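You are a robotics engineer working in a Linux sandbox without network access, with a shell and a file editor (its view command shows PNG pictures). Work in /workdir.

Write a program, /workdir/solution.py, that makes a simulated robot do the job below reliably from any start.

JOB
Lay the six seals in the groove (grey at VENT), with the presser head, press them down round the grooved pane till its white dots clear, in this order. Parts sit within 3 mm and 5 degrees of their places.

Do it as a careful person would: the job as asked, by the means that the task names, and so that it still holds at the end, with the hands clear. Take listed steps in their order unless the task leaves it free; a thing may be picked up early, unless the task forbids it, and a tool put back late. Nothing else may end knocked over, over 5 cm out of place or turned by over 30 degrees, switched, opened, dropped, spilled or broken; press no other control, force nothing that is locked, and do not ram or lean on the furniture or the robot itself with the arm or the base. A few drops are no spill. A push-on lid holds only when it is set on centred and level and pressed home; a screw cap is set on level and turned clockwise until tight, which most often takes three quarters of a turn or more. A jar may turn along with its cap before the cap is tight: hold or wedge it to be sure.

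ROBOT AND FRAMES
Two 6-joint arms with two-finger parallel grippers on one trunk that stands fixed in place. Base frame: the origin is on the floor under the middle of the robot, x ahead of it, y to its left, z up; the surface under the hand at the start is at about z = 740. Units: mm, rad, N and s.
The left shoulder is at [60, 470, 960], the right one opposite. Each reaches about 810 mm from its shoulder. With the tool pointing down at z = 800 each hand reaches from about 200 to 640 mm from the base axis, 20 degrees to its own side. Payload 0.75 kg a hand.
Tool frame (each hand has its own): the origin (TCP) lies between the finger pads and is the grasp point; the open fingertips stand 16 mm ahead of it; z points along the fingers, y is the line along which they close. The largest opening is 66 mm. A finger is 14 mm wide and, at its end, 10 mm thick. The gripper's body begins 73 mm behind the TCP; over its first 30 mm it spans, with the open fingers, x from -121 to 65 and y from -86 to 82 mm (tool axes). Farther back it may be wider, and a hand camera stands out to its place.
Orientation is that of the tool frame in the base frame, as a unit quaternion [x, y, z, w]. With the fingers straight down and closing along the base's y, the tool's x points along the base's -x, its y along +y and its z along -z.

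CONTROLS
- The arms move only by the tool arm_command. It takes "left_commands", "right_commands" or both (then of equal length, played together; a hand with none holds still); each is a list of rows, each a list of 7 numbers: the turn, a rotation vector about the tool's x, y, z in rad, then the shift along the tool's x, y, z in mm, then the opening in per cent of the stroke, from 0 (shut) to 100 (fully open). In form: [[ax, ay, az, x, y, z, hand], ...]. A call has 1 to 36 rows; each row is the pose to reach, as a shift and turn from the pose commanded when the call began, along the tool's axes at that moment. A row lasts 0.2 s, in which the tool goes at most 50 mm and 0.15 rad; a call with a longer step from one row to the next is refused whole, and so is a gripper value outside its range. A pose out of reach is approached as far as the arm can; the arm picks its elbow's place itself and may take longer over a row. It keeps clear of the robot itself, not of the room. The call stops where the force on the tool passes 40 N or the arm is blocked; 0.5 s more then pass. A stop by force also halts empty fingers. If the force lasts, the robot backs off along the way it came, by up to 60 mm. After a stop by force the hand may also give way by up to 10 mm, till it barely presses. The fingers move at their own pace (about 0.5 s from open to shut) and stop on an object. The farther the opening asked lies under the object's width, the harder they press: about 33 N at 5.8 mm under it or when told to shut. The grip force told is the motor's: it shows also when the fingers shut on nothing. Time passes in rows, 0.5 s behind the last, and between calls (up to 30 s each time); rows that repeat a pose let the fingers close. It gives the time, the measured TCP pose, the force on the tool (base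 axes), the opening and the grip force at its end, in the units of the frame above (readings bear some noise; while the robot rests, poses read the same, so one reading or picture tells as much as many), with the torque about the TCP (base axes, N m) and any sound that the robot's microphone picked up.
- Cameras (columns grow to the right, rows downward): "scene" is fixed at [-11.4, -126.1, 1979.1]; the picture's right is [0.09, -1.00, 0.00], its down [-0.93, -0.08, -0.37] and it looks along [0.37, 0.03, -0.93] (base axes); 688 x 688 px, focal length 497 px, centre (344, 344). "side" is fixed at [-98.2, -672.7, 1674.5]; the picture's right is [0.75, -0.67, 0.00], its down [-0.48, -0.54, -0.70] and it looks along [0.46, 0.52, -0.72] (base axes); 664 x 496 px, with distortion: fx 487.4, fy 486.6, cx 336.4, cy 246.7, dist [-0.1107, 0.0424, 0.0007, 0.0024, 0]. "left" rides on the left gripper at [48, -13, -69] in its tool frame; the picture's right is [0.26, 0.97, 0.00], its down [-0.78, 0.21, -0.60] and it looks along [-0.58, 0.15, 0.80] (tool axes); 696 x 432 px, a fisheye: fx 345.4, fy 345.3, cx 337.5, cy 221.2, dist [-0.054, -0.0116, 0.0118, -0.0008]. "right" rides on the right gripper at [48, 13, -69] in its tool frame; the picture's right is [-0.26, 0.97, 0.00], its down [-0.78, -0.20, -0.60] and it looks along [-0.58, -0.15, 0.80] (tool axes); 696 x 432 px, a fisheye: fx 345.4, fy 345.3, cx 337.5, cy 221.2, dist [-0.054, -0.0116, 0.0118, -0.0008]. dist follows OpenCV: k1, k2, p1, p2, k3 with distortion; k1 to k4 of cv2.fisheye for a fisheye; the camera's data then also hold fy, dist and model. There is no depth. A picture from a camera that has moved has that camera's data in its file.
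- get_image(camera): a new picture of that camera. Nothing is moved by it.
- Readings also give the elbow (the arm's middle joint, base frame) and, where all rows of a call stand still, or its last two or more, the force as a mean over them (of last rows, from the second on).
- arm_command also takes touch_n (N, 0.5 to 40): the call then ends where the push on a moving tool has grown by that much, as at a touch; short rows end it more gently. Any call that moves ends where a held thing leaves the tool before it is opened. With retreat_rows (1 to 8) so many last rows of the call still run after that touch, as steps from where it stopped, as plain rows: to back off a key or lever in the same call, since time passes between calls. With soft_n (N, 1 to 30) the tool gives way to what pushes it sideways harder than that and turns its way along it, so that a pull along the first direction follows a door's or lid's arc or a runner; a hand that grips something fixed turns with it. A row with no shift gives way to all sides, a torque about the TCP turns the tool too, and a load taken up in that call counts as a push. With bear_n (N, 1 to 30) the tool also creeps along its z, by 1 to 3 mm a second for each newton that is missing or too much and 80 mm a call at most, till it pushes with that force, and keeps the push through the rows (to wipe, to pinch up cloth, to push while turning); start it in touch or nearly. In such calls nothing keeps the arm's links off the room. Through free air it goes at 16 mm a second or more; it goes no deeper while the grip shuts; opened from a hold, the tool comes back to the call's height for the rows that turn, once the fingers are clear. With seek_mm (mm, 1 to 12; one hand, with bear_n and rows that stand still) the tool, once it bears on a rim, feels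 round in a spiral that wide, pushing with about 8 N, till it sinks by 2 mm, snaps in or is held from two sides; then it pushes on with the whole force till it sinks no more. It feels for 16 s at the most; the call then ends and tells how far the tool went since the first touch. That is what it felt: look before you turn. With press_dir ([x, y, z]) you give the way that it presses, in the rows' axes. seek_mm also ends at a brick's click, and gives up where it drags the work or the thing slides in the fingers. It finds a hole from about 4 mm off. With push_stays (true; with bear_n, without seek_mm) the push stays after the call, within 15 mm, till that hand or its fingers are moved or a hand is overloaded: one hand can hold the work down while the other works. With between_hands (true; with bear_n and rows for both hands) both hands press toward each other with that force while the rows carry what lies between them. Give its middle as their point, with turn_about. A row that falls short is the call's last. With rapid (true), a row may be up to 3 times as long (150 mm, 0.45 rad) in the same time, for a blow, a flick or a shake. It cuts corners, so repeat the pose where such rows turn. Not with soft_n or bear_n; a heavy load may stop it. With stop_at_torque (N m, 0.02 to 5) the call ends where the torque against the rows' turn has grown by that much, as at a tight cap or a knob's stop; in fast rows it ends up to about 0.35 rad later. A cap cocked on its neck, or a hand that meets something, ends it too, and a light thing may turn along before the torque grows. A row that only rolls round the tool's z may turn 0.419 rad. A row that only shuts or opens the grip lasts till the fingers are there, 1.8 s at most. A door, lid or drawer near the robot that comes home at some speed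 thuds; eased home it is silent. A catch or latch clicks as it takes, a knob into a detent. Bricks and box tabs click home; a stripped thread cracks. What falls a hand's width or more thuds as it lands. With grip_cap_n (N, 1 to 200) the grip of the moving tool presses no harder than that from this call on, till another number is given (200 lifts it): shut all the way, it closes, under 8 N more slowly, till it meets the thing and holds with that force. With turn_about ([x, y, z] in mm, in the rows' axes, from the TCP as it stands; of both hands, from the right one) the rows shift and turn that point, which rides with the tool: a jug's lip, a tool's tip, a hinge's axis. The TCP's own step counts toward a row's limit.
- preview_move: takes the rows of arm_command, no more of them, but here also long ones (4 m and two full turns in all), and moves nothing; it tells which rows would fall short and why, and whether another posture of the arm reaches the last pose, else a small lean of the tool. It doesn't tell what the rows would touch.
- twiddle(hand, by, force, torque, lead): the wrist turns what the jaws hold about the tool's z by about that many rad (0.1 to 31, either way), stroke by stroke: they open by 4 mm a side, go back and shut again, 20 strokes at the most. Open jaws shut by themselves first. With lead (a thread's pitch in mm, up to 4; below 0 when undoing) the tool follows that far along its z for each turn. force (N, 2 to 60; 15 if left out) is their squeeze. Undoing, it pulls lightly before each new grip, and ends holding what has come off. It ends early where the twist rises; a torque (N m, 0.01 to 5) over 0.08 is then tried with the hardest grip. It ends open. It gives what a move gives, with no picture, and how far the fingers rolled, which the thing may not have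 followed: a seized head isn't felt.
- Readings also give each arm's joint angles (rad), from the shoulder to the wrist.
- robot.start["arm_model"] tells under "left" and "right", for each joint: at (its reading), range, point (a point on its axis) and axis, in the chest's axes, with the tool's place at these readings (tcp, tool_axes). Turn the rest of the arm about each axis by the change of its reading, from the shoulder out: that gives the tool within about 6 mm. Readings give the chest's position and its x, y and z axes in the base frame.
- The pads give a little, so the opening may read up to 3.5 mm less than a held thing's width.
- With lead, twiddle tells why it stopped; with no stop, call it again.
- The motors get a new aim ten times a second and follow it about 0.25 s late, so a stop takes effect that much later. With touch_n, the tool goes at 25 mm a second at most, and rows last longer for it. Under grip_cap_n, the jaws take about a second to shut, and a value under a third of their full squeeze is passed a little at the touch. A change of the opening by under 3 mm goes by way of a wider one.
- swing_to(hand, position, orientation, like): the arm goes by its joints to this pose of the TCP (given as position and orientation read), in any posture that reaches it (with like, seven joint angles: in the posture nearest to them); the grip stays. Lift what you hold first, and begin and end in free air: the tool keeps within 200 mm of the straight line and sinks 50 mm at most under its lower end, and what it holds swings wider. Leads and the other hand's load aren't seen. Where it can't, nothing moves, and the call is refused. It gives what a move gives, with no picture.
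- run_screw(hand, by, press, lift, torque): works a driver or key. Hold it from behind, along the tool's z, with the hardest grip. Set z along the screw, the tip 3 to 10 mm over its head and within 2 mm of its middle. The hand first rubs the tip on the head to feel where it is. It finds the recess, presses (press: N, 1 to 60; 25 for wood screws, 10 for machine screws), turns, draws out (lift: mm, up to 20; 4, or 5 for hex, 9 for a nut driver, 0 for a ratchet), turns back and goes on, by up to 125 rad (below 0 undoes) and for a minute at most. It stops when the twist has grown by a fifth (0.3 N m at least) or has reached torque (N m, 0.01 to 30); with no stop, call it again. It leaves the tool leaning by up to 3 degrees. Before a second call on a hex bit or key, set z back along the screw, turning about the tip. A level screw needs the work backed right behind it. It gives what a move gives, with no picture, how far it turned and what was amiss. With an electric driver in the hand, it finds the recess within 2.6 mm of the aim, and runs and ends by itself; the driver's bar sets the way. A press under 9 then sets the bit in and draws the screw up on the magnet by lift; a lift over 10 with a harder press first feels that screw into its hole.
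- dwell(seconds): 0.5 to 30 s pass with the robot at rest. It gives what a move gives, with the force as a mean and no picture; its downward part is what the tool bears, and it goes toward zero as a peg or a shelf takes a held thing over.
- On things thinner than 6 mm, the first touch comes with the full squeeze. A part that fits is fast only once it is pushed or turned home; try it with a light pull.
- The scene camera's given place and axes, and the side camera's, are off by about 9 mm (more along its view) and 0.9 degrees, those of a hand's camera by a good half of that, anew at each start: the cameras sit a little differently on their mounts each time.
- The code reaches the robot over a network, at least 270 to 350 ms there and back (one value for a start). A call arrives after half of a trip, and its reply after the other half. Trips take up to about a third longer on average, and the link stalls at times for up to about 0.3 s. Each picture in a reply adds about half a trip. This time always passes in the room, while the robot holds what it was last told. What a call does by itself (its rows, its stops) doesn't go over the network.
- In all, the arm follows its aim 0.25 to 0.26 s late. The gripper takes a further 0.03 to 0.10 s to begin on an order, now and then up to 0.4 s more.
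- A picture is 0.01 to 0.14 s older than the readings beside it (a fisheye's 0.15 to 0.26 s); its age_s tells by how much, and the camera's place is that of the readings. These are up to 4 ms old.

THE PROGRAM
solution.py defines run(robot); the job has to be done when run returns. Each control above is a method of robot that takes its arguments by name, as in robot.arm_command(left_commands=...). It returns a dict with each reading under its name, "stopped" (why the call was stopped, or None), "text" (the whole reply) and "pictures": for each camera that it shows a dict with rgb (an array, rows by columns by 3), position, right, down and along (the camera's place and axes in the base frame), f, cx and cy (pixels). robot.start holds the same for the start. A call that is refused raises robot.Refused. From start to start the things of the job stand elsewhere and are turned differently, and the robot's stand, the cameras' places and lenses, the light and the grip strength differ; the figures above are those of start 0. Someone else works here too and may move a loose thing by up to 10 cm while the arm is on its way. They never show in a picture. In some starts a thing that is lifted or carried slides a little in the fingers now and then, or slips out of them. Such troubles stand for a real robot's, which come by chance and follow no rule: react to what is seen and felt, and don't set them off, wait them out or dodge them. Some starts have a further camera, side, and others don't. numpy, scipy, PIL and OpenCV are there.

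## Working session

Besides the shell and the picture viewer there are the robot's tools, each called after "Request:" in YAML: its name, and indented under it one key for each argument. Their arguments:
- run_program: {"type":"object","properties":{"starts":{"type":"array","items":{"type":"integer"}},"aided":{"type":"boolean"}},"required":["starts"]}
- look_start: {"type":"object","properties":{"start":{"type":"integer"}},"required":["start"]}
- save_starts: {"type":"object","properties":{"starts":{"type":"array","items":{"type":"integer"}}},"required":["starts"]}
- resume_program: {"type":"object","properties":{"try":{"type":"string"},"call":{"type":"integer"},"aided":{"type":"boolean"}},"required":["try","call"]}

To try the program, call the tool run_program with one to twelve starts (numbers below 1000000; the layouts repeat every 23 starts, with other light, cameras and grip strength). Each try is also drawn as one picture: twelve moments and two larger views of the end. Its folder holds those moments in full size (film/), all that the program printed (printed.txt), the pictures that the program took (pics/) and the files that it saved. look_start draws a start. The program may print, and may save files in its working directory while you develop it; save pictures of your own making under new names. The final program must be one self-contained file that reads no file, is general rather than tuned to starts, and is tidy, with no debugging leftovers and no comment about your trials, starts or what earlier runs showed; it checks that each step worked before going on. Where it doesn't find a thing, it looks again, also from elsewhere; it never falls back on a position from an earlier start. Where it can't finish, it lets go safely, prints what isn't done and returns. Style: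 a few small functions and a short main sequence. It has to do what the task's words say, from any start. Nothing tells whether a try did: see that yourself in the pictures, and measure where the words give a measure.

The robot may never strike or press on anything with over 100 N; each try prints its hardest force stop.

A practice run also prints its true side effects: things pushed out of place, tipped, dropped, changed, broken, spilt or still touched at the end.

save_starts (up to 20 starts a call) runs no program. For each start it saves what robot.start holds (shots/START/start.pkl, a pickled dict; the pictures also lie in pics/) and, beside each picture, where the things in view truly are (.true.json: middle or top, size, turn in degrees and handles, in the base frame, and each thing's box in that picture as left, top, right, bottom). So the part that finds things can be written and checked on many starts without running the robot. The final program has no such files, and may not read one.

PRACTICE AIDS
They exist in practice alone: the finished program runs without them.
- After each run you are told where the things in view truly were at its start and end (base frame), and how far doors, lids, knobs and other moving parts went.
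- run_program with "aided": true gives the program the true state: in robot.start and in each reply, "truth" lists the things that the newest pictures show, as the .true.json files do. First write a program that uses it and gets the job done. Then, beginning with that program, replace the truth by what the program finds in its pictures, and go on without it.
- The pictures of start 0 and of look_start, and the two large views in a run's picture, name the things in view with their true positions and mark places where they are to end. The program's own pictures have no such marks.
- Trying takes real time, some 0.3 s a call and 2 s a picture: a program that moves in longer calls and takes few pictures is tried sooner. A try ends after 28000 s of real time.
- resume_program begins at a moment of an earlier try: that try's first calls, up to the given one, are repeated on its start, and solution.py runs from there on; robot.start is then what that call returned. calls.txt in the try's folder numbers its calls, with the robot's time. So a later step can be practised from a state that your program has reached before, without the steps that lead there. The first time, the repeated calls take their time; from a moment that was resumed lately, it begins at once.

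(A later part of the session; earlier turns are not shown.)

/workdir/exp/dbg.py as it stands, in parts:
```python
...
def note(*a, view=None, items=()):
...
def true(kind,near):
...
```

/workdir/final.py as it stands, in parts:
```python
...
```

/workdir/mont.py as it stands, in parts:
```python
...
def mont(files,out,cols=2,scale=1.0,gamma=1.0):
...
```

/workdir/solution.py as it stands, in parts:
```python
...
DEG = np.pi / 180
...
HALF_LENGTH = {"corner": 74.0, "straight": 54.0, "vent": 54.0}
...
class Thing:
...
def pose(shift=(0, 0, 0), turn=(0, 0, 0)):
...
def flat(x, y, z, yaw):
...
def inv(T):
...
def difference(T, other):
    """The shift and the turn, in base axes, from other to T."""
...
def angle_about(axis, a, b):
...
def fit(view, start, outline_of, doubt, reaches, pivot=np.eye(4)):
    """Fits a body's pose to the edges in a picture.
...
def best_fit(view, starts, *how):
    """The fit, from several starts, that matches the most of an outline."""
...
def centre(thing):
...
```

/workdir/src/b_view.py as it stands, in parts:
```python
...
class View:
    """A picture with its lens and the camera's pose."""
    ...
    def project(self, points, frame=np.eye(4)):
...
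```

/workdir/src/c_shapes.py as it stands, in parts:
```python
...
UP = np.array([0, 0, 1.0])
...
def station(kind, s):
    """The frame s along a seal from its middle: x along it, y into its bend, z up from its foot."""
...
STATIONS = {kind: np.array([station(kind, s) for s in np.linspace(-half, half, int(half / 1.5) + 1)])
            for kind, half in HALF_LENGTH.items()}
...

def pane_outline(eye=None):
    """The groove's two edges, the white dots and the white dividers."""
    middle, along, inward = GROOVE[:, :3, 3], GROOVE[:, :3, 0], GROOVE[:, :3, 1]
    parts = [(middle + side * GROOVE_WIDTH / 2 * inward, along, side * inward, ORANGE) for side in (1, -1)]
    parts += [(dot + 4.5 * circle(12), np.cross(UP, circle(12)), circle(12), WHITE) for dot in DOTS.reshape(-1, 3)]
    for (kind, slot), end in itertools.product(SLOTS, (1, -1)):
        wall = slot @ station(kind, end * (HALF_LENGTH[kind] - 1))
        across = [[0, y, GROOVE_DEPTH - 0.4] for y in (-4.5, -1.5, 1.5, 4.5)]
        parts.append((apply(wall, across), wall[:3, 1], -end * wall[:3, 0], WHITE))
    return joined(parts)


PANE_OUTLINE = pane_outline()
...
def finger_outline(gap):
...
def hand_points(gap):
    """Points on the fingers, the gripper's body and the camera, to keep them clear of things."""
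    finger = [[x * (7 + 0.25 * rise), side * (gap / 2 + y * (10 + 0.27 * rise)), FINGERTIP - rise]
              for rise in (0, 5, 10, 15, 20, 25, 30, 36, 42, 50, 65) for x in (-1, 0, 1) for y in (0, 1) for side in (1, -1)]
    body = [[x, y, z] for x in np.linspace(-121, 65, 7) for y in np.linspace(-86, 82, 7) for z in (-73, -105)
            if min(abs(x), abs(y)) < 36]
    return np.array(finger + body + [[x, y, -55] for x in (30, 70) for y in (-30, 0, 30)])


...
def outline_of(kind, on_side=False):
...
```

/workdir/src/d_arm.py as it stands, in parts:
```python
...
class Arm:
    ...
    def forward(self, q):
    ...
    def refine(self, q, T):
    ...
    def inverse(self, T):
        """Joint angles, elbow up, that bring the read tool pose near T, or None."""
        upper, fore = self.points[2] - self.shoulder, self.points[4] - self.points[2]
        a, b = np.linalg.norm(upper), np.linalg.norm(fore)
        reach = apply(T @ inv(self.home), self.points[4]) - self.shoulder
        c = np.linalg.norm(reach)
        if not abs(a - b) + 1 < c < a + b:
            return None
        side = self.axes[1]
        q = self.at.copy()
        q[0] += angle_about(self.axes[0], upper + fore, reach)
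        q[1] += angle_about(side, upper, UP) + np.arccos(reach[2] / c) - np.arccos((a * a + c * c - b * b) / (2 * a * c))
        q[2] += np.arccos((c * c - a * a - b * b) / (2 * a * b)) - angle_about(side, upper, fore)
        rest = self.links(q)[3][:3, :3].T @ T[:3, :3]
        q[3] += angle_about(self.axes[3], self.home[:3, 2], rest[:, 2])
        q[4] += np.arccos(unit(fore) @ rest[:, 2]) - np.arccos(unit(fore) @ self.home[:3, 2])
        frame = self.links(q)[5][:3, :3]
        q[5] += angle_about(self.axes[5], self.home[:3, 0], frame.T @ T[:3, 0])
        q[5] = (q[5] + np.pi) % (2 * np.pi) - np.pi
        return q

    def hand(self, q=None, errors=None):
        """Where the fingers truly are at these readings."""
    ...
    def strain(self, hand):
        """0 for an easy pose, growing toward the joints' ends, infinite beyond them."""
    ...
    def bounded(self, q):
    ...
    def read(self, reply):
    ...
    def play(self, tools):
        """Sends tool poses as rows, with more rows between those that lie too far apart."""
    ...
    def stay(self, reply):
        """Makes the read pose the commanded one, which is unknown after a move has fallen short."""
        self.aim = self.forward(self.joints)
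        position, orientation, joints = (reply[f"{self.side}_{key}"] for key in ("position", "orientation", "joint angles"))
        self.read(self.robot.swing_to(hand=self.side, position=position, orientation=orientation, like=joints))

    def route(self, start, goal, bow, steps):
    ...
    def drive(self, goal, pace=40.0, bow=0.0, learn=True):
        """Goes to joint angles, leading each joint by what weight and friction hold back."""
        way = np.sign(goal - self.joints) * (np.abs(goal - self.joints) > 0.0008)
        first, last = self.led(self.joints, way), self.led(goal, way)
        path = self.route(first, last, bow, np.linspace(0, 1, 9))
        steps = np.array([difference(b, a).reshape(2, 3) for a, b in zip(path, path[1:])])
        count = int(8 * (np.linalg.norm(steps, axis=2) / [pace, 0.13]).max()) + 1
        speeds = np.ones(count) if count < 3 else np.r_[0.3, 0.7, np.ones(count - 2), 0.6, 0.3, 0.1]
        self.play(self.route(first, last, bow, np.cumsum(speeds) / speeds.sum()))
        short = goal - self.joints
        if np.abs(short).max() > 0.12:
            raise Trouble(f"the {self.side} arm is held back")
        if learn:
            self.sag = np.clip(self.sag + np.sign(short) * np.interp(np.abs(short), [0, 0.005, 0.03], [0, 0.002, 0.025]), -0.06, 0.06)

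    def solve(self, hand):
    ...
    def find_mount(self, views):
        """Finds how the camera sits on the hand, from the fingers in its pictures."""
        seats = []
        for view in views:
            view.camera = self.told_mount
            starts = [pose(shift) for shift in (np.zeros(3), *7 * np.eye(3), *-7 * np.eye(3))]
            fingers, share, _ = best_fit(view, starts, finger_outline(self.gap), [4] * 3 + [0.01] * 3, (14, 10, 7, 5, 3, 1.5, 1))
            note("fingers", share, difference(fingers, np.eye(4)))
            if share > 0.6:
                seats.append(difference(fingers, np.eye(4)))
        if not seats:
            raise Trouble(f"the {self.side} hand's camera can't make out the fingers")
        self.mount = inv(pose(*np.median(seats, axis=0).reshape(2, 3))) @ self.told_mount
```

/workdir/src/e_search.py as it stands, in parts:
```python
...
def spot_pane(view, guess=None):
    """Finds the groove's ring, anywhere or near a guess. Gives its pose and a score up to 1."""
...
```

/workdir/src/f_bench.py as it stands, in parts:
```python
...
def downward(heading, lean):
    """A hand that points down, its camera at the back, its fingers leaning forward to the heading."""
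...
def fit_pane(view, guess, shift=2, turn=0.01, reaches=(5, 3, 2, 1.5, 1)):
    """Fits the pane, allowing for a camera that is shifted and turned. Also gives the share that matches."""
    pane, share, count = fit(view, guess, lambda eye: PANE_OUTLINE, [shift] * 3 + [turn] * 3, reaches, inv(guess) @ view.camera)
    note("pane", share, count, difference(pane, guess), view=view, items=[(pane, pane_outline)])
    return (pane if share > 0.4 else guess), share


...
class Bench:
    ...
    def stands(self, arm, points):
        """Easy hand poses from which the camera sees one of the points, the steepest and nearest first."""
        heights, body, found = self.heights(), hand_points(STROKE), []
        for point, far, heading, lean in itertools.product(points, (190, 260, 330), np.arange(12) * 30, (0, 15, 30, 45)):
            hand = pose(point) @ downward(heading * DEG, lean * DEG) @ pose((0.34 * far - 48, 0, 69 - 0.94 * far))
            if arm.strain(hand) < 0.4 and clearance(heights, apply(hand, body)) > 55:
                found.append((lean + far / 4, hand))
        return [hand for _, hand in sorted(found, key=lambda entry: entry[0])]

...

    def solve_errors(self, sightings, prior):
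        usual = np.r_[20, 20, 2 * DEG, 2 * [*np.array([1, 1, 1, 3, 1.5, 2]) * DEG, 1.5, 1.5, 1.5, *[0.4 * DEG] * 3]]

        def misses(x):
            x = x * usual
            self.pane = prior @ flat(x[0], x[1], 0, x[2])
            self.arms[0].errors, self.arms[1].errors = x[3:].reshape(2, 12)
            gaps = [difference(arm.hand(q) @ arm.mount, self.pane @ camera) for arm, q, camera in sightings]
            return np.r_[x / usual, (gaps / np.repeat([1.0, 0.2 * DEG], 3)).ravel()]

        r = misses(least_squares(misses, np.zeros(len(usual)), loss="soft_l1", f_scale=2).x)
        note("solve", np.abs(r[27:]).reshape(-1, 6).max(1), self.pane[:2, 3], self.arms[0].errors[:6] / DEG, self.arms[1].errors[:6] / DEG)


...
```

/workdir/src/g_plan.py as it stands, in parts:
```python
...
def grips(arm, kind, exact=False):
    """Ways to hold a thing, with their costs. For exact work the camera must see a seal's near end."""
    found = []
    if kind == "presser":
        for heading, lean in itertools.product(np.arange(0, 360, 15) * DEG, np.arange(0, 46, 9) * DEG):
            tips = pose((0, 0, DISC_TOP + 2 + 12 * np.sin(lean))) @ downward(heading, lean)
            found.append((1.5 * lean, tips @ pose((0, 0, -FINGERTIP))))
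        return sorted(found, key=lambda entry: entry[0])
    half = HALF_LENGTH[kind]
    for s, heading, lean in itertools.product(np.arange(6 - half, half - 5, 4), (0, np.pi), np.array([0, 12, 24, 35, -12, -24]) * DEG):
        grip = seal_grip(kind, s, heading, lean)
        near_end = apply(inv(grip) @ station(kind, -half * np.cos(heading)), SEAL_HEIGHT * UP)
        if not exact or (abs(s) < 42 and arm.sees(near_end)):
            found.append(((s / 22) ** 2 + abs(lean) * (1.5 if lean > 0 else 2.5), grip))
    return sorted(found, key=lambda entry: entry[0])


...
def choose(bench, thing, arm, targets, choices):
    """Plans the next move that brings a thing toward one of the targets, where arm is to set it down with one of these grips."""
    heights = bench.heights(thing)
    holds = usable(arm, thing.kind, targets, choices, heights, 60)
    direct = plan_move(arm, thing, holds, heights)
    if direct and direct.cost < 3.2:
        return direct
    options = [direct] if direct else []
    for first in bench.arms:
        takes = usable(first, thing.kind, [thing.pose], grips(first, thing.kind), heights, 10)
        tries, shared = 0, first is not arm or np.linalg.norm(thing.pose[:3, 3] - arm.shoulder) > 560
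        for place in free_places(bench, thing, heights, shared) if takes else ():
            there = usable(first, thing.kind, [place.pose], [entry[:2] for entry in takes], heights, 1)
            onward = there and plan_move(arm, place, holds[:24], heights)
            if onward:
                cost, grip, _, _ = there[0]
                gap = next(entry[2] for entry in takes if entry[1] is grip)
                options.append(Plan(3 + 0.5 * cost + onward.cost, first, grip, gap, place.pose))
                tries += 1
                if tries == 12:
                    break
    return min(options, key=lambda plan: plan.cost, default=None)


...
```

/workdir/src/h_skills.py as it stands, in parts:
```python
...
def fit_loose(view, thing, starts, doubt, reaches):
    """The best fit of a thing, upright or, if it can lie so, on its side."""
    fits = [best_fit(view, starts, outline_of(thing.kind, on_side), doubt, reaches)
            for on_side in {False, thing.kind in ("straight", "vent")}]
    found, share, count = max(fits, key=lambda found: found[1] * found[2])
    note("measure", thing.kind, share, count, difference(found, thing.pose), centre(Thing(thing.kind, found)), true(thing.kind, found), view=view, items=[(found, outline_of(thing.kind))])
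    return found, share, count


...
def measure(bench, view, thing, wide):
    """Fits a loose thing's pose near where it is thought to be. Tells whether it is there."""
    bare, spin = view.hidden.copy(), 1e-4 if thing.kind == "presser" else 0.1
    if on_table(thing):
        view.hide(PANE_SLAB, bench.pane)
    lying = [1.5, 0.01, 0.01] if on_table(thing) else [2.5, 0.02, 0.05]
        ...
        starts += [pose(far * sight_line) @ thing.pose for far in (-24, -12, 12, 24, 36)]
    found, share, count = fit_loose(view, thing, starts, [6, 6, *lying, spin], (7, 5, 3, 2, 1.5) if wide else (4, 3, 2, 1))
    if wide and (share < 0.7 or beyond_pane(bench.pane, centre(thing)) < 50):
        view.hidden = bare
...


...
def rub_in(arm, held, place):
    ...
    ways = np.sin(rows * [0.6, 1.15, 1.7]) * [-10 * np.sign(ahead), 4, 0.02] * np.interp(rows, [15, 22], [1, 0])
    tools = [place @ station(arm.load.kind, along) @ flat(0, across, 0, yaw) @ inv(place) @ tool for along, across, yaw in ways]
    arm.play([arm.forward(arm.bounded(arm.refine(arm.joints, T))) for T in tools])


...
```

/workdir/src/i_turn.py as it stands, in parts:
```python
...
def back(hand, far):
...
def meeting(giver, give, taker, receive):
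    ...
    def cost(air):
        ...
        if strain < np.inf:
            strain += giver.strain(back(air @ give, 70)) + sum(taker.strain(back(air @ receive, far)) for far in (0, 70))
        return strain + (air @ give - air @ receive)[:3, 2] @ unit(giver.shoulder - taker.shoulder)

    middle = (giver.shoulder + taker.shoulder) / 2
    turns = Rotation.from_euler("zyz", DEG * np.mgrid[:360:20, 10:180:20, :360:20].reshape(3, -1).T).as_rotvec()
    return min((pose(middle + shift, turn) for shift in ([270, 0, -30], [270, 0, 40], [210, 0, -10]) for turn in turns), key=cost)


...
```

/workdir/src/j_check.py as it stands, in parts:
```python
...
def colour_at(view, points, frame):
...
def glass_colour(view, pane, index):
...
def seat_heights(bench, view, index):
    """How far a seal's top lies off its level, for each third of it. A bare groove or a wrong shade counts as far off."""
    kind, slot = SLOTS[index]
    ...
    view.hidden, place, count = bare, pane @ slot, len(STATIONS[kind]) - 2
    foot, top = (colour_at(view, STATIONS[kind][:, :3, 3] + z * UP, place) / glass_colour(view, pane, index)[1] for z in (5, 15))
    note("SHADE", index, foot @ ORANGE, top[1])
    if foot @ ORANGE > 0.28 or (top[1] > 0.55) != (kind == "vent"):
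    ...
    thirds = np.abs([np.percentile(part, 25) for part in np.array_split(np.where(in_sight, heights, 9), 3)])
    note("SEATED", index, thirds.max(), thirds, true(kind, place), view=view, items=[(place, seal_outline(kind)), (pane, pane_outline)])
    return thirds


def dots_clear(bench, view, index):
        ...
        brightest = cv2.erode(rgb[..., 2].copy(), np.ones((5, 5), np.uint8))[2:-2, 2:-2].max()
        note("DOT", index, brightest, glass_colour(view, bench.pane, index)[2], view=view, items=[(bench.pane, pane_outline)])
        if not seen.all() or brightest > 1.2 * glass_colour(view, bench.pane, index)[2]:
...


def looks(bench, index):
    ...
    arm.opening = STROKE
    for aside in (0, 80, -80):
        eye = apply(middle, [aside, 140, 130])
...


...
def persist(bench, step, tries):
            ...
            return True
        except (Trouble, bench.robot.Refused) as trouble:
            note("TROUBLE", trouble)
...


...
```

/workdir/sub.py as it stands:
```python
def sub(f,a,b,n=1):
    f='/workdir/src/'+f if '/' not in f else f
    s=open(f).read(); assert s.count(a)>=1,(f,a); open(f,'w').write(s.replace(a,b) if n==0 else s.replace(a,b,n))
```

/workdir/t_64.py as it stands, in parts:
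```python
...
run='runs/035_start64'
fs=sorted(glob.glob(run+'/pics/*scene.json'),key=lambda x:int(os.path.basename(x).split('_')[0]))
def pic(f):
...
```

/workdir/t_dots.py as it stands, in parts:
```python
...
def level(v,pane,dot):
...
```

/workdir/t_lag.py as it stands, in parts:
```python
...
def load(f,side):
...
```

```bash
cd /workdir; python3 - <<'E'
from sub import sub
sub('c_shapes.py','''              for rise in (0, 5, 10, 15, 20, 25, 30, 36, 42, 50, 65) for x in (-1, 0, 1) for y in (0, 1) for side in (1, -1)]
''','''              for rise in (0, 5, 10, 15, 20, 25, 30, 36, 42, 50, 65)
              for x in (-1, 0, 1) for y in (0, 1) for side in (1, -1)]
''')
sub('c_shapes.py','def pane_outline(eye=None):','def pane_outline():')
sub('d_arm.py','''        q[1] += angle_about(side, upper, UP) + np.arccos(reach[2] / c) - np.arccos((a * a + c * c - b * b) / (2 * a * c))
''','''        q[1] += angle_about(side, upper, UP) + np.arccos(reach[2] / c)
        q[1] -= np.arccos((a * a + c * c - b * b) / (2 * a * c))
''')
sub('d_arm.py','''        position, orientation, joints = (reply[f"{self.side}_{key}"] for key in ("position", "orientation", "joint angles"))
        self.read(self.robot.swing_to(hand=self.side, position=position, orientation=orientation, like=joints))
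''','''        here = {key: reply[f"{self.side}_{key}"] for key in ("position", "orientation")}
        self.read(self.robot.swing_to(hand=self.side, like=reply[self.side + "_joint angles"], **here))
''')
sub('d_arm.py','''            self.sag = np.clip(self.sag + np.sign(short) * np.interp(np.abs(short), [0, 0.005, 0.03], [0, 0.002, 0.025]), -0.06, 0.06)
''','''            share = np.interp(np.abs(short), [0, 0.005, 0.03], [0, 0.002, 0.025])
            self.sag = np.clip(self.sag + np.sign(short) * share, -0.06, 0.06)
''')
sub('d_arm.py','''        seats = []
        for view in views:
            view.camera = self.told_mount
            starts = [pose(shift) for shift in (np.zeros(3), *7 * np.eye(3), *-7 * np.eye(3))]
            fingers, share, _ = best_fit(view, starts, finger_outline(self.gap), [4] * 3 + [0.01] * 3, (14, 10, 7, 5, 3, 1.5, 1))
''','''        starts = [pose(shift) for shift in (np.zeros(3), *7 * np.eye(3), *-7 * np.eye(3))]
        seats, outline = [], finger_outline(self.gap)
        for view in views:
            view.camera = self.told_mount
            fingers, share, _ = best_fit(view, starts, outline, [4] * 3 + [0.01] * 3, (14, 10, 7, 5, 3, 1.5, 1))
''')
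sub('f_bench.py','''    pane, share, count = fit(view, guess, lambda eye: PANE_OUTLINE, [shift] * 3 + [turn] * 3, reaches, inv(guess) @ view.camera)
    note("pane", share, count, difference(pane, guess), view=view, items=[(pane, pane_outline)])
''','''    doubt = [shift] * 3 + [turn] * 3
    pane, share, _ = fit(view, guess, lambda eye: PANE_OUTLINE, doubt, reaches, inv(guess) @ view.camera)
    note("pane", share, _, difference(pane, guess), view=view, items=[(pane, lambda eye: PANE_OUTLINE)])
''')
sub('j_check.py','(pane, pane_outline)','(pane, lambda eye: PANE_OUTLINE)')
sub('j_check.py','(bench.pane, pane_outline)','(bench.pane, lambda eye: PANE_OUTLINE)')
sub('f_bench.py','''itertools.product(points, (190, 260, 330), np.arange(12) * 30, (0, 15, 30, 45)):''','''itertools.product(points, (190, 260, 330), range(0, 360, 30), range(0, 46, 15)):''')
sub('f_bench.py','''        r = misses(least_squares(misses, np.zeros(len(usual)), loss="soft_l1", f_scale=2).x)
        note("solve", np.abs(r[27:]).reshape(-1, 6).max(1), self.pane[:2, 3], self.arms[0].errors[:6] / DEG, self.arms[1].errors[:6] / DEG)
''','''        adopt(least_squares(misses, np.zeros(len(usual)), loss="soft_l1", f_scale=2).x * usual)
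        note("solve", self.pane[:2, 3], self.arms[0].errors, self.arms[1].errors)
''')
sub('f_bench.py','''        def misses(x):
            x = x * usual
            self.pane = prior @ flat(x[0], x[1], 0, x[2])
            self.arms[0].errors, self.arms[1].errors = x[3:].reshape(2, 12)
            gaps = [difference(arm.hand(q) @ arm.mount, self.pane @ camera) for arm, q, camera in sightings]
            return np.r_[x / usual, (gaps / np.repeat([1.0, 0.2 * DEG], 3)).ravel()]
''','''        def adopt(x):
            self.pane = prior @ flat(x[0], x[1], 0, x[2])
            self.arms[0].errors, self.arms[1].errors = x[3:].reshape(2, 12)

        def misses(x):
            adopt(x * usual)
            gaps = [difference(arm.hand(q) @ arm.mount, self.pane @ camera) for arm, q, camera in sightings]
            return np.r_[x, (gaps / np.repeat([1.0, 0.2 * DEG], 3)).ravel()]
''')
sub('f_bench.py','''    def solve_errors(self, sightings, prior):
''','''    def solve_errors(self, sightings, prior):
        """Finds the pane's pose and both arms' errors that explain all sightings best."""
''')
sub('g_plan.py','''    half = HALF_LENGTH[kind]
    for s, heading, lean in itertools.product(np.arange(6 - half, half - 5, 4), (0, np.pi), np.array([0, 12, 24, 35, -12, -24]) * DEG):
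''','''    half, leans = HALF_LENGTH[kind], np.array([0, 12, 24, 35, -12, -24]) * DEG
    for s, heading, lean in itertools.product(np.arange(6 - half, half - 5, 4), (0, np.pi), leans):
''')
sub('g_plan.py','"""Plans the next move that brings a thing toward one of the targets, where arm is to set it down with one of these grips."""','"""Plans a thing\'s next move toward one of the targets, where arm is to set it down with one of the choices."""')
sub('h_skills.py','''    found, share, count = fit_loose(view, thing, starts, [6, 6, *lying, spin], (7, 5, 3, 2, 1.5) if wide else (4, 3, 2, 1))
''','''    reaches = (7, 5, 3, 2, 1.5) if wide else (4, 3, 2, 1)
    found, share, count = fit_loose(view, thing, starts, [6, 6, *lying, spin], reaches)
''')
sub('h_skills.py','''    found, share, count = max(fits, key=lambda found: found[1] * found[2])
    note("measure", thing.kind, share, count, difference(found, thing.pose), centre(Thing(thing.kind, found)), true(thing.kind, found), view=view, items=[(found, outline_of(thing.kind))])
    return found, share, count
''','''    note("measure", thing.kind, *(f := max(fits, key=lambda found: found[1] * found[2]))[1:], difference(f[0], thing.pose), centre(Thing(thing.kind, f[0])), true(thing.kind, f[0]), view=view, items=[(f[0], outline_of(thing.kind))])
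    return max(fits, key=lambda found: found[1] * found[2])
''')
sub('h_skills.py','''    tools = [place @ station(arm.load.kind, along) @ flat(0, across, 0, yaw) @ inv(place) @ tool for along, across, yaw in ways]
    arm.play([arm.forward(arm.bounded(arm.refine(arm.joints, T))) for T in tools])
''','''    seals = [place @ station(arm.load.kind, along) @ flat(0, across, 0, yaw) for along, across, yaw in ways]
    arm.play([arm.forward(arm.bounded(arm.refine(arm.joints, seal @ inv(place) @ tool))) for seal in seals])
''')
sub('i_turn.py','''            strain += giver.strain(back(air @ give, 70)) + sum(taker.strain(back(air @ receive, far)) for far in (0, 70))
''','''            strain += giver.strain(back(air @ give, 70))
            strain += sum(taker.strain(back(air @ receive, far)) for far in (0, 70))
''')
sub('i_turn.py','''    middle = (giver.shoulder + taker.shoulder) / 2
''','''    points = (giver.shoulder + taker.shoulder) / 2 + [[270, 0, -30], [270, 0, 40], [210, 0, -10]]
''')
sub('i_turn.py','''    return min((pose(middle + shift, turn) for shift in ([270, 0, -30], [270, 0, 40], [210, 0, -10]) for turn in turns), key=cost)
''','''    return min((pose(point, turn) for point in points for turn in turns), key=cost)
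''')
sub('j_check.py','"""How far a seal\'s top lies off its level, for each third of it. A bare groove or a wrong shade counts as far off."""','"""How far each third of a seal\'s top lies off its level. A bare groove or a wrong shade counts as far off."""')
sub('j_check.py','''    foot, top = (colour_at(view, STATIONS[kind][:, :3, 3] + z * UP, place) / glass_colour(view, pane, index)[1] for z in (5, 15))
''','''    light = glass_colour(view, pane, index)[1]
    foot, top = (colour_at(view, STATIONS[kind][:, :3, 3] + z * UP, place) / light for z in (5, 15))
''')
sub('j_check.py','for aside in (0, 80, -80):','for aside in (0, 80, -80)[:len(stands)]:')
sub('j_check.py','except (Trouble, bench.robot.Refused) as trouble:','except (Trouble, ValueError, bench.robot.Refused) as trouble:')
E
python3 final.py; awk 'length>120' solution.py; sed -n '/def fit_loose/,/^def askew/p' solution.py
```

```text
1620 lines; longest 121 ; over 120: 1
unused run
        for point, far, heading, lean in itertools.product(points, (190, 260, 330), range(0, 360, 30), range(0, 46, 15)):
def fit_loose(view, thing, starts, doubt, reaches):
    """The best fit of a thing, upright or, if it can lie so, on its side."""
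    fits = [best_fit(view, starts, outline_of(thing.kind, on_side), doubt, reaches)
            for on_side in {False, thing.kind in ("straight", "vent")}]
    return max(fits, key=lambda found: found[1] * found[2])


def askew(view, thing):
```

```bash
cd /workdir; python3 - <<'E'
from sub import sub
sub('f_bench.py','''        for point, far, heading, lean in itertools.product(points, (190, 260, 330), range(0, 360, 30), range(0, 46, 15)):
            hand = pose(point) @ downward(heading * DEG, lean * DEG) @ pose((0.34 * far - 48, 0, 69 - 0.94 * far))
''','''        for point, far, heading, lean in itertools.product(points, (190, 260, 330), range(12), (0, 15, 30, 45)):
            hand = pose(point) @ downward(30 * heading * DEG, lean * DEG) @ pose((0.34 * far - 48, 0, 69 - 0.94 * far))
''')
E
python3 final.py; cp solution.py final_v1.py
```

```text
1620 lines; longest 120 ; over 120: 0
unused run
```

Request:
run_program:
  starts: [100,101,102,103,104,105,106,107,108,109,110,111]

```text
start 100: the program ran to its end; ended at 917 s after 471 calls; force stops 1, the hardest at 40 N; side effects: none; picture: runs/041_start100/film.png
truly, at the start (base frame, mm): corner seal middle [539.0, -15.0, 748.0], turned -178.0 degrees; corner seal middle [614.0, 610.0, 748.0], turned 122.0 degrees; corner seal middle [366.0, 469.0, 748.0], turned 27.0 degrees; corner seal middle [374.0, 51.0, 748.0], turned 144.0 degrees; straight seal middle [425.0, -99.0, 748.0], turned 5.0 degrees; vent seal middle [374.0, 625.0, 748.0], turned -147.0 degrees; presser head middle [602.0, -143.0, 769.0], turned 165.0 degrees; grooved pane middle [449.0, 260.0, 766.0], turned -90.0 degrees; seal leaflet middle [797.0, 260.0, 873.0], turned -90.0 degrees
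truly, at the end (base frame, mm): corner seal middle [391.0, 147.0, 774.0], turned 135.0 degrees; corner seal middle [506.0, 146.0, 774.0], turned -136.0 degrees; corner seal middle [508.0, 373.0, 774.0], turned -46.0 degrees; corner seal middle [390.0, 373.0, 774.0], turned 46.0 degrees; straight seal middle [539.0, 259.0, 774.0], turned -90.0 degrees; vent seal middle [359.0, 260.0, 774.0], turned 90.0 degrees; presser head middle [606.0, -138.0, 769.0], turned 163.0 degrees; grooved pane middle [449.0, 260.0, 766.0], turned -90.0 degrees
Trouble in seal_pane: the straight is not where it was
Trouble in return_presser: the presser has slipped out
Trouble in return_presser: stopped in row 1 (right hand): the held thing left the tool; the commanded pose is now the measured one

start 101: the program ran to its end; ended at 767 s after 376 calls; force stops 0; side effects: none; picture: runs/041_start101/film.png
truly, at the start (base frame, mm): corner seal middle [550.0, 81.0, 748.0], turned 97.0 degrees; corner seal middle [561.0, 551.0, 748.0], turned 54.0 degrees; corner seal middle [348.0, 457.0, 748.0], turned 168.0 degrees; corner seal middle [344.0, 102.0, 748.0], turned -13.0 degrees; straight seal middle [343.0, -60.0, 748.0], turned 73.0 degrees; vent seal middle [399.0, 609.0, 748.0], turned 145.0 degrees; presser head middle [569.0, -100.0, 769.0], turned -110.0 degrees; grooved pane middle [449.0, 260.0, 766.0], turned -90.0 degrees
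truly, at the end (base frame, mm): corner seal middle [390.0, 373.0, 774.0], turned 45.0 degrees; corner seal middle [508.0, 373.0, 774.0], turned -46.0 degrees; corner seal middle [507.0, 147.0, 774.0], turned -135.0 degrees; corner seal middle [391.0, 146.0, 774.0], turned 135.0 degrees; straight seal middle [538.0, 260.0, 774.0], turned 90.0 degrees; vent seal middle [359.0, 260.0, 774.0], turned -90.0 degrees; presser head middle [571.0, -96.0, 769.0], turned -115.0 degrees; grooved pane middle [449.0, 260.0, 766.0], turned -90.0 degrees
Trouble in seal_pane: the corner is not where it was

start 102: the program ran to its end; ended at 861 s after 416 calls; force stops 0; side effects: none; picture: runs/041_start102/film.png
truly, at the start (base frame, mm): corner seal middle [555.0, 6.0, 748.0], turned -70.0 degrees; corner seal middle [607.0, 440.0, 748.0], turned 113.0 degrees; corner seal middle [415.0, 381.0, 748.0], turned -13.0 degrees; corner seal middle [411.0, -40.0, 748.0], turned 168.0 degrees; straight seal middle [364.0, -124.0, 748.0], turned -8.0 degrees; vent seal middle [359.0, 541.0, 748.0], turned 30.0 degrees; presser head middle [655.0, -111.0, 769.0], turned 142.0 degrees; grooved pane middle [449.0, 189.0, 766.0], turned -90.0 degrees
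truly, at the end (base frame, mm): corner seal middle [391.0, 76.0, 774.0], turned 135.0 degrees; corner seal middle [507.0, 302.0, 774.0], turned -46.0 degrees; corner seal middle [391.0, 303.0, 774.0], turned 45.0 degrees; corner seal middle [506.0, 76.0, 774.0], turned -135.0 degrees; straight seal middle [539.0, 190.0, 774.0], turned -90.0 degrees; vent seal middle [359.0, 188.0, 774.0], turned -90.0 degrees; presser head middle [654.0, -109.0, 769.0], turned 152.0 degrees; grooved pane middle [449.0, 189.0, 766.0], turned -90.0 degrees

start 103: the program ran to its end; ended at 746 s after 372 calls; force stops 0; side effects: none; picture: runs/041_start103/film.png
truly, at the start (base frame, mm): corner seal middle [427.0, 47.0, 748.0], turned -124.0 degrees; corner seal middle [516.0, 595.0, 748.0], turned 138.0 degrees; corner seal middle [327.0, 550.0, 748.0], turned 0.0 degrees; corner seal middle [342.0, 115.0, 748.0], turned -166.0 degrees; straight seal middle [303.0, -103.0, 748.0], turned 95.0 degrees; vent seal middle [420.0, 588.0, 748.0], turned 141.0 degrees; presser head middle [552.0, -87.0, 769.0], turned -143.0 degrees; grooved pane middle [378.0, 331.0, 766.0], turned -90.0 degrees; seal leaflet middle [722.0, 314.0, 873.0], turned -93.0 degrees
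truly, at the end (base frame, mm): corner seal middle [320.0, 217.0, 774.0], turned 135.0 degrees; corner seal middle [320.0, 444.0, 774.0], turned 45.0 degrees; corner seal middle [436.0, 218.0, 774.0], turned -135.0 degrees; corner seal middle [437.0, 444.0, 774.0], turned -45.0 degrees; straight seal middle [468.0, 330.0, 774.0], turned 90.0 degrees; vent seal middle [288.0, 330.0, 774.0], turned -90.0 degrees; presser head middle [553.0, -85.0, 769.0], turned -136.0 degrees; grooved pane middle [378.0, 331.0, 766.0], turned -90.0 degrees

start 104: the program ran to its end; ended at 845 s after 400 calls; force stops 0; side effects: none; picture: runs/041_start104/film.png
truly, at the start (base frame, mm): corner seal middle [512.0, -13.0, 748.0], turned 163.0 degrees; corner seal middle [566.0, 477.0, 748.0], turned 52.0 degrees; corner seal middle [368.0, 376.0, 748.0], turned 163.0 degrees; corner seal middle [330.0, 45.0, 748.0], turned -80.0 degrees; straight seal middle [386.0, -146.0, 748.0], turned 10.0 degrees; vent seal middle [337.0, 503.0, 748.0], turned -149.0 degrees; presser head middle [586.0, -131.0, 769.0], turned -56.0 degrees; grooved pane middle [449.0, 189.0, 766.0], turned -90.0 degrees
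truly, at the end (base frame, mm): corner seal middle [391.0, 76.0, 774.0], turned 135.0 degrees; corner seal middle [507.0, 302.0, 774.0], turned -45.0 degrees; corner seal middle [390.0, 302.0, 774.0], turned 45.0 degrees; corner seal middle [507.0, 76.0, 774.0], turned -135.0 degrees; straight seal middle [538.0, 190.0, 774.0], turned 90.0 degrees; vent seal middle [359.0, 188.0, 774.0], turned 90.0 degrees; presser head middle [587.0, -130.0, 769.0], turned -61.0 degrees; grooved pane middle [449.0, 189.0, 766.0], turned -90.0 degrees
Trouble in seal_pane: the corner is not where it was

start 105: the program ran to its end; ended at 778 s after 388 calls; force stops 0; side effects: none; picture: runs/041_start105/film.png
truly, at the start (base frame, mm): corner seal middle [418.0, 16.0, 748.0], turned 129.0 degrees; corner seal middle [452.0, 600.0, 748.0], turned 143.0 degrees; corner seal middle [395.0, 515.0, 748.0], turned -14.0 degrees; corner seal middle [252.0, 106.0, 748.0], turned -76.0 degrees; straight seal middle [309.0, -144.0, 748.0], turned -160.0 degrees; vent seal middle [265.0, 660.0, 748.0], turned -63.0 degrees; presser head middle [584.0, -47.0, 769.0], turned -169.0 degrees; grooved pane middle [378.0, 260.0, 766.0], turned -90.0 degrees; seal leaflet middle [727.0, 260.0, 873.0], turned -90.0 degrees
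truly, at the end (base frame, mm): corner seal middle [320.0, 373.0, 774.0], turned 45.0 degrees; corner seal middle [436.0, 147.0, 774.0], turned -135.0 degrees; corner seal middle [436.0, 373.0, 774.0], turned -45.0 degrees; corner seal middle [320.0, 146.0, 774.0], turned 135.0 degrees; straight seal middle [468.0, 260.0, 774.0], turned -90.0 degrees; vent seal middle [288.0, 261.0, 774.0], turned 90.0 degrees; presser head middle [586.0, -47.0, 769.0], turned -170.0 degrees; grooved pane middle [378.0, 260.0, 766.0], turned -90.0 degrees

start 106: the program ran to its end; ended at 827 s after 416 calls; force stops 0; side effects: none; picture: runs/041_start106/film.png
truly, at the start (base frame, mm): corner seal middle [526.0, 65.0, 748.0], turned -21.0 degrees; corner seal middle [499.0, 647.0, 748.0], turned 158.0 degrees; corner seal middle [444.0, 507.0, 748.0], turned -26.0 degrees; corner seal middle [354.0, 121.0, 748.0], turned 55.0 degrees; straight seal middle [368.0, -118.0, 748.0], turned 45.0 degrees; vent seal middle [367.0, 634.0, 748.0], turned 116.0 degrees; presser head middle [473.0, -44.0, 769.0], turned 119.0 degrees; grooved pane middle [449.0, 331.0, 766.0], turned -90.0 degrees; seal leaflet middle [797.0, 331.0, 873.0], turned -90.0 degrees
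truly, at the end (base frame, mm): corner seal middle [390.0, 444.0, 774.0], turned 45.0 degrees; corner seal middle [507.0, 218.0, 774.0], turned -135.0 degrees; corner seal middle [390.0, 218.0, 774.0], turned 134.0 degrees; corner seal middle [506.0, 444.0, 774.0], turned -45.0 degrees; straight seal middle [539.0, 331.0, 774.0], turned 90.0 degrees; vent seal middle [359.0, 331.0, 774.0], turned -90.0 degrees; presser head middle [475.0, -43.0, 769.0], turned 118.0 degrees; grooved pane middle [449.0, 331.0, 766.0], turned -90.0 degrees
Trouble in seal_pane: the corner is not where it was

start 107: the program ran to its end; ended at 910 s after 442 calls; force stops 3, the hardest at 48 N; side effects: none; picture: runs/041_start107/film.png
truly, at the start (base frame, mm): corner seal middle [472.0, 92.0, 748.0], turned 96.0 degrees; corner seal middle [472.0, 574.0, 748.0], turned 82.0 degrees; corner seal middle [253.0, 483.0, 748.0], turned -162.0 degrees; corner seal middle [289.0, 4.0, 748.0], turned -179.0 degrees; straight seal middle [331.0, -46.0, 748.0], turned -9.0 degrees; vent seal middle [243.0, 678.0, 748.0], turned -171.0 degrees; presser head middle [603.0, -82.0, 769.0], turned -17.0 degrees; grooved pane middle [343.0, 295.0, 766.0], turned -90.0 degrees; seal leaflet middle [691.0, 295.0, 873.0], turned -90.0 degrees
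truly, at the end (base frame, mm): corner seal middle [401.0, 182.0, 774.0], turned -135.0 degrees; corner seal middle [401.0, 408.0, 774.0], turned -46.0 degrees; corner seal middle [284.0, 182.0, 774.0], turned 135.0 degrees; corner seal middle [285.0, 409.0, 774.0], turned 44.0 degrees; straight seal middle [432.0, 295.0, 774.0], turned -90.0 degrees; vent seal middle [253.0, 296.0, 774.0], turned 90.0 degrees; presser head middle [609.0, -76.0, 769.0], turned -13.0 degrees; grooved pane middle [343.0, 295.0, 766.0], turned -90.0 degrees
Trouble in seal_pane: the corner is not where it was
Trouble in seal_pane: stopped in row 3 (left hand): the force on the tool passed its limit at 48 N (the readings are from after the stop); the commanded pose is now the measured one

start 108: the program ran to its end; ended at 982 s after 463 calls; force stops 0; side effects: none; picture: runs/041_start108/film.png
truly, at the start (base frame, mm): corner seal middle [541.0, -10.0, 748.0], turned -171.0 degrees; corner seal middle [444.0, 419.0, 748.0], turned -173.0 degrees; corner seal middle [324.0, 481.0, 748.0], turned 53.0 degrees; corner seal middle [282.0, 80.0, 748.0], turned 98.0 degrees; straight seal middle [337.0, -56.0, 748.0], turned -10.0 degrees; vent seal middle [296.0, 654.0, 748.0], turned -142.0 degrees; presser head middle [570.0, -165.0, 769.0], turned 81.0 degrees; grooved pane middle [413.0, 225.0, 766.0], turned -90.0 degrees; seal leaflet middle [762.0, 225.0, 873.0], turned -90.0 degrees
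truly, at the end (base frame, mm): corner seal middle [356.0, 111.0, 774.0], turned 136.0 degrees; corner seal middle [356.0, 338.0, 774.0], turned 44.0 degrees; corner seal middle [471.0, 338.0, 774.0], turned -45.0 degrees; corner seal middle [471.0, 111.0, 774.0], turned -136.0 degrees; straight seal middle [504.0, 225.0, 774.0], turned -90.0 degrees; vent seal middle [323.0, 225.0, 774.0], turned 90.0 degrees; presser head middle [602.0, -104.0, 769.0], turned 68.0 degrees; grooved pane middle [413.0, 225.0, 766.0], turned -90.0 degrees
Trouble in seal_pane: the presser is not where it was
Trouble in seal_pane: stopped in row 7 (right hand): the held thing left the tool; the commanded pose is now the measured one

start 109: the program ran to its end; ended at 867 s after 415 calls; force stops 0; side effects: none; picture: runs/041_start109/film.png
truly, at the start (base frame, mm): corner seal middle [564.0, -28.0, 748.0], turned 156.0 degrees; corner seal middle [588.0, 453.0, 748.0], turned -45.0 degrees; corner seal middle [410.0, 399.0, 748.0], turned -111.0 degrees; corner seal middle [331.0, -7.0, 748.0], turned 131.0 degrees; straight seal middle [403.0, -138.0, 748.0], turned -22.0 degrees; vent seal middle [401.0, 594.0, 748.0], turned 61.0 degrees; presser head middle [655.0, -128.0, 769.0], turned 78.0 degrees; grooved pane middle [449.0, 189.0, 766.0], turned -90.0 degrees
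truly, at the end (base frame, mm): corner seal middle [391.0, 76.0, 774.0], turned 135.0 degrees; corner seal middle [390.0, 302.0, 774.0], turned 45.0 degrees; corner seal middle [506.0, 303.0, 774.0], turned -45.0 degrees; corner seal middle [507.0, 77.0, 774.0], turned -134.0 degrees; straight seal middle [538.0, 189.0, 774.0], turned -90.0 degrees; vent seal middle [359.0, 188.0, 774.0], turned -90.0 degrees; presser head middle [654.0, -126.0, 769.0], turned 77.0 degrees; grooved pane middle [449.0, 189.0, 766.0], turned -90.0 degrees
Trouble in seal_pane: the corner is not where it was

start 110: the program ran to its end; ended at 770 s after 369 calls; force stops 0; side effects: none; picture: runs/041_start110/film.png
truly, at the start (base frame, mm): corner seal middle [463.0, 51.0, 748.0], turned -7.0 degrees; corner seal middle [524.0, 537.0, 748.0], turned 131.0 degrees; corner seal middle [387.0, 481.0, 748.0], turned -113.0 degrees; corner seal middle [327.0, 23.0, 748.0], turned 125.0 degrees; straight seal middle [354.0, -138.0, 748.0], turned 117.0 degrees; vent seal middle [247.0, 610.0, 748.0], turned -114.0 degrees; presser head middle [626.0, -73.0, 769.0], turned -50.0 degrees; grooved pane middle [378.0, 260.0, 766.0], turned -90.0 degrees; seal leaflet middle [727.0, 260.0, 873.0], turned -90.0 degrees
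truly, at the end (base frame, mm): corner seal middle [320.0, 147.0, 774.0], turned 135.0 degrees; corner seal middle [320.0, 373.0, 774.0], turned 45.0 degrees; corner seal middle [436.0, 373.0, 774.0], turned -45.0 degrees; corner seal middle [436.0, 146.0, 774.0], turned -136.0 degrees; straight seal middle [468.0, 259.0, 774.0], turned 90.0 degrees; vent seal middle [288.0, 259.0, 774.0], turned 90.0 degrees; presser head middle [626.0, -72.0, 769.0], turned -47.0 degrees; grooved pane middle [378.0, 260.0, 766.0], turned -90.0 degrees

start 111: the program ran to its end; ended at 748 s after 366 calls; force stops 0; side effects: none; picture: runs/041_start111/film.png
truly, at the start (base frame, mm): corner seal middle [555.0, 16.0, 748.0], turned -8.0 degrees; corner seal middle [514.0, 450.0, 748.0], turned 76.0 degrees; corner seal middle [327.0, 412.0, 748.0], turned -124.0 degrees; corner seal middle [315.0, -11.0, 748.0], turned 57.0 degrees; straight seal middle [292.0, -143.0, 748.0], turned 141.0 degrees; vent seal middle [320.0, 532.0, 748.0], turned 81.0 degrees; presser head middle [430.0, -41.0, 769.0], turned -74.0 degrees; grooved pane middle [413.0, 225.0, 766.0], turned -90.0 degrees; seal leaflet middle [762.0, 225.0, 873.0], turned -90.0 degrees
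truly, at the end (base frame, mm): corner seal middle [354.0, 112.0, 774.0], turned 135.0 degrees; corner seal middle [472.0, 112.0, 774.0], turned -134.0 degrees; corner seal middle [356.0, 338.0, 774.0], turned 45.0 degrees; corner seal middle [472.0, 337.0, 774.0], turned -46.0 degrees; straight seal middle [503.0, 224.0, 774.0], turned 90.0 degrees; vent seal middle [323.0, 225.0, 774.0], turned -90.0 degrees; presser head middle [431.0, -42.0, 769.0], turned -74.0 degrees; grooved pane middle [413.0, 225.0, 766.0], turned -90.0 degrees
```

```bash
cd /workdir; cat > ends.py <<'E'
from lib import *
import re
ims=[]
for run in sys.argv[1:]:
    fs=sorted(glob.glob(run+'/pics/*scene.json'),key=lambda x:int(os.path.basename(x).split('_')[0]))
    row=[]
    for f in (fs[1],fs[-1]):
        p=json.load(open(f)); p['rgb']=cv2.imread(f[:-5]+'.png')[:,:,::-1].copy(); v=View(p)
        if not row: pane=spot_pane(v)[0]
        g=np.stack([*np.meshgrid(np.arange(-125,125,0.8)[::-1],np.arange(-180,180,0.8)[::-1],indexing='ij'),np.zeros((313,450))],-1)
        at=v.project(g,flat(*pane[:3,3],0)).astype(np.float32)
        row.append(cv2.remap(p['rgb'][:,:,::-1].copy(),at,None,cv2.INTER_CUBIC))
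    im=row[1]; cv2.putText(im,run.split('_')[-1],(150,150),0,0.8,(0,0,255),2)
    if not ims: first=row[0]; cv2.putText(first,'before',(150,150),0,0.8,(0,0,255),2); ims.append(first)
    ims.append(im)
mont(ims,'v/a.png',4)
E
python3 ends.py runs/041_*; ls runs/041_start107 runs/041_start107/film
```

```text
runs/041_start107:
calls.txt
film
film.png
pics
printed.txt
solution.py

runs/041_start107/film:
00_0s.png
01_34s.png
02_76s.png
03_110s.png
04_163s.png
05_238s.png
06_320s.png
07_443s.png
08_612s.png
09_721s.png
10_847s.png
11_910s.png
```

View /workdir/v/a.png

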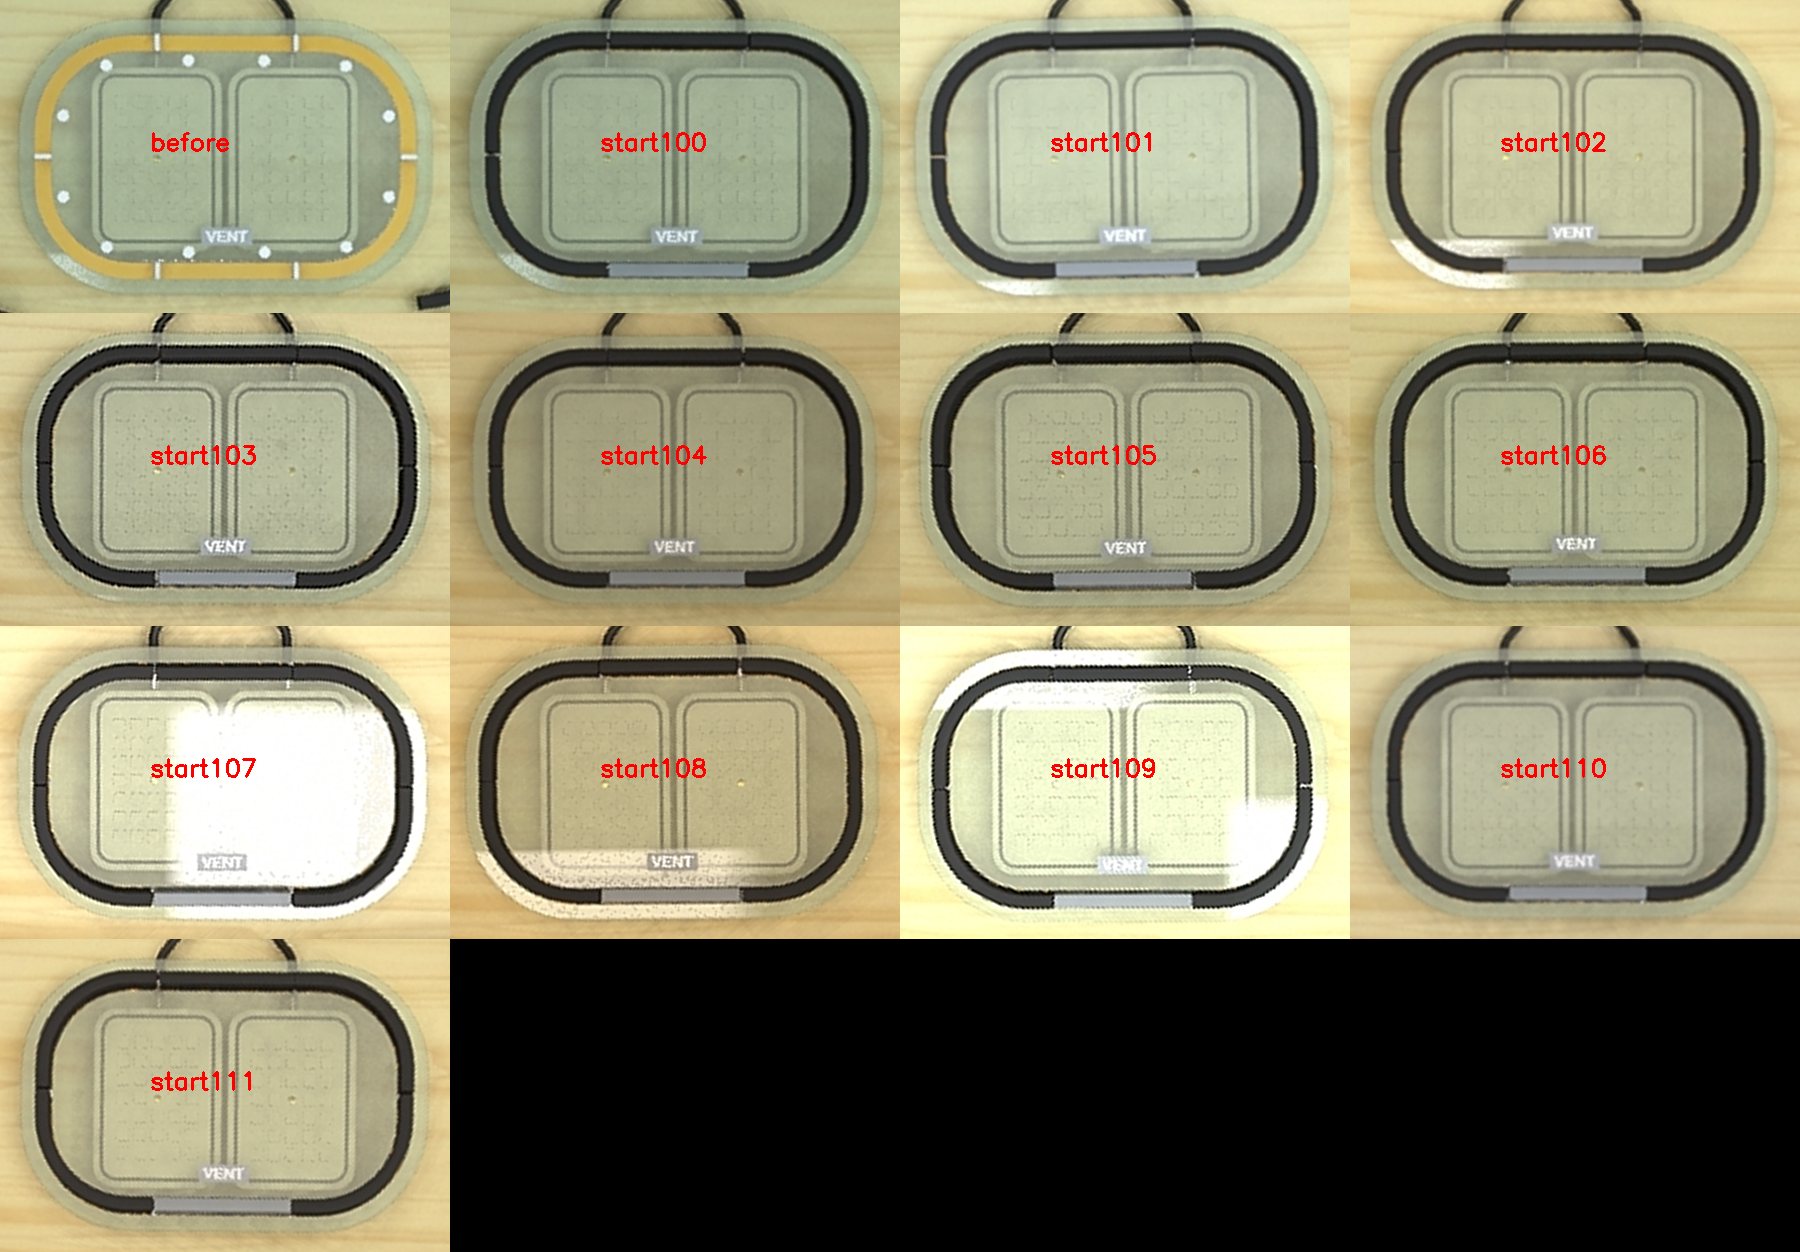

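```bash
cd /workdir; cat > lastlooks.py <<'E'
from lib import *
ims=[]
for run in sys.argv[1:]:
    fs=sorted(glob.glob(run+'/pics/*left.png'),key=lambda x:int(os.path.basename(x).split('_')[0]))
    for f in fs[-6:]:
        im=cv2.resize(cv2.imread(f),None,fx=0.8,fy=0.8,interpolation=cv2.INTER_AREA); cv2.putText(im,run.split('_')[-1]+' '+os.path.basename(f),(5,20),0,0.6,(0,0,255),2); ims.append(im)
mont(ims,'v/a.png',3)
E
python3 lastlooks.py runs/041_start107 runs/041_start109; grep -v -E "arm_command$|get_image$" runs/041_start107/calls.txt | head
```

```text
(no output)
```

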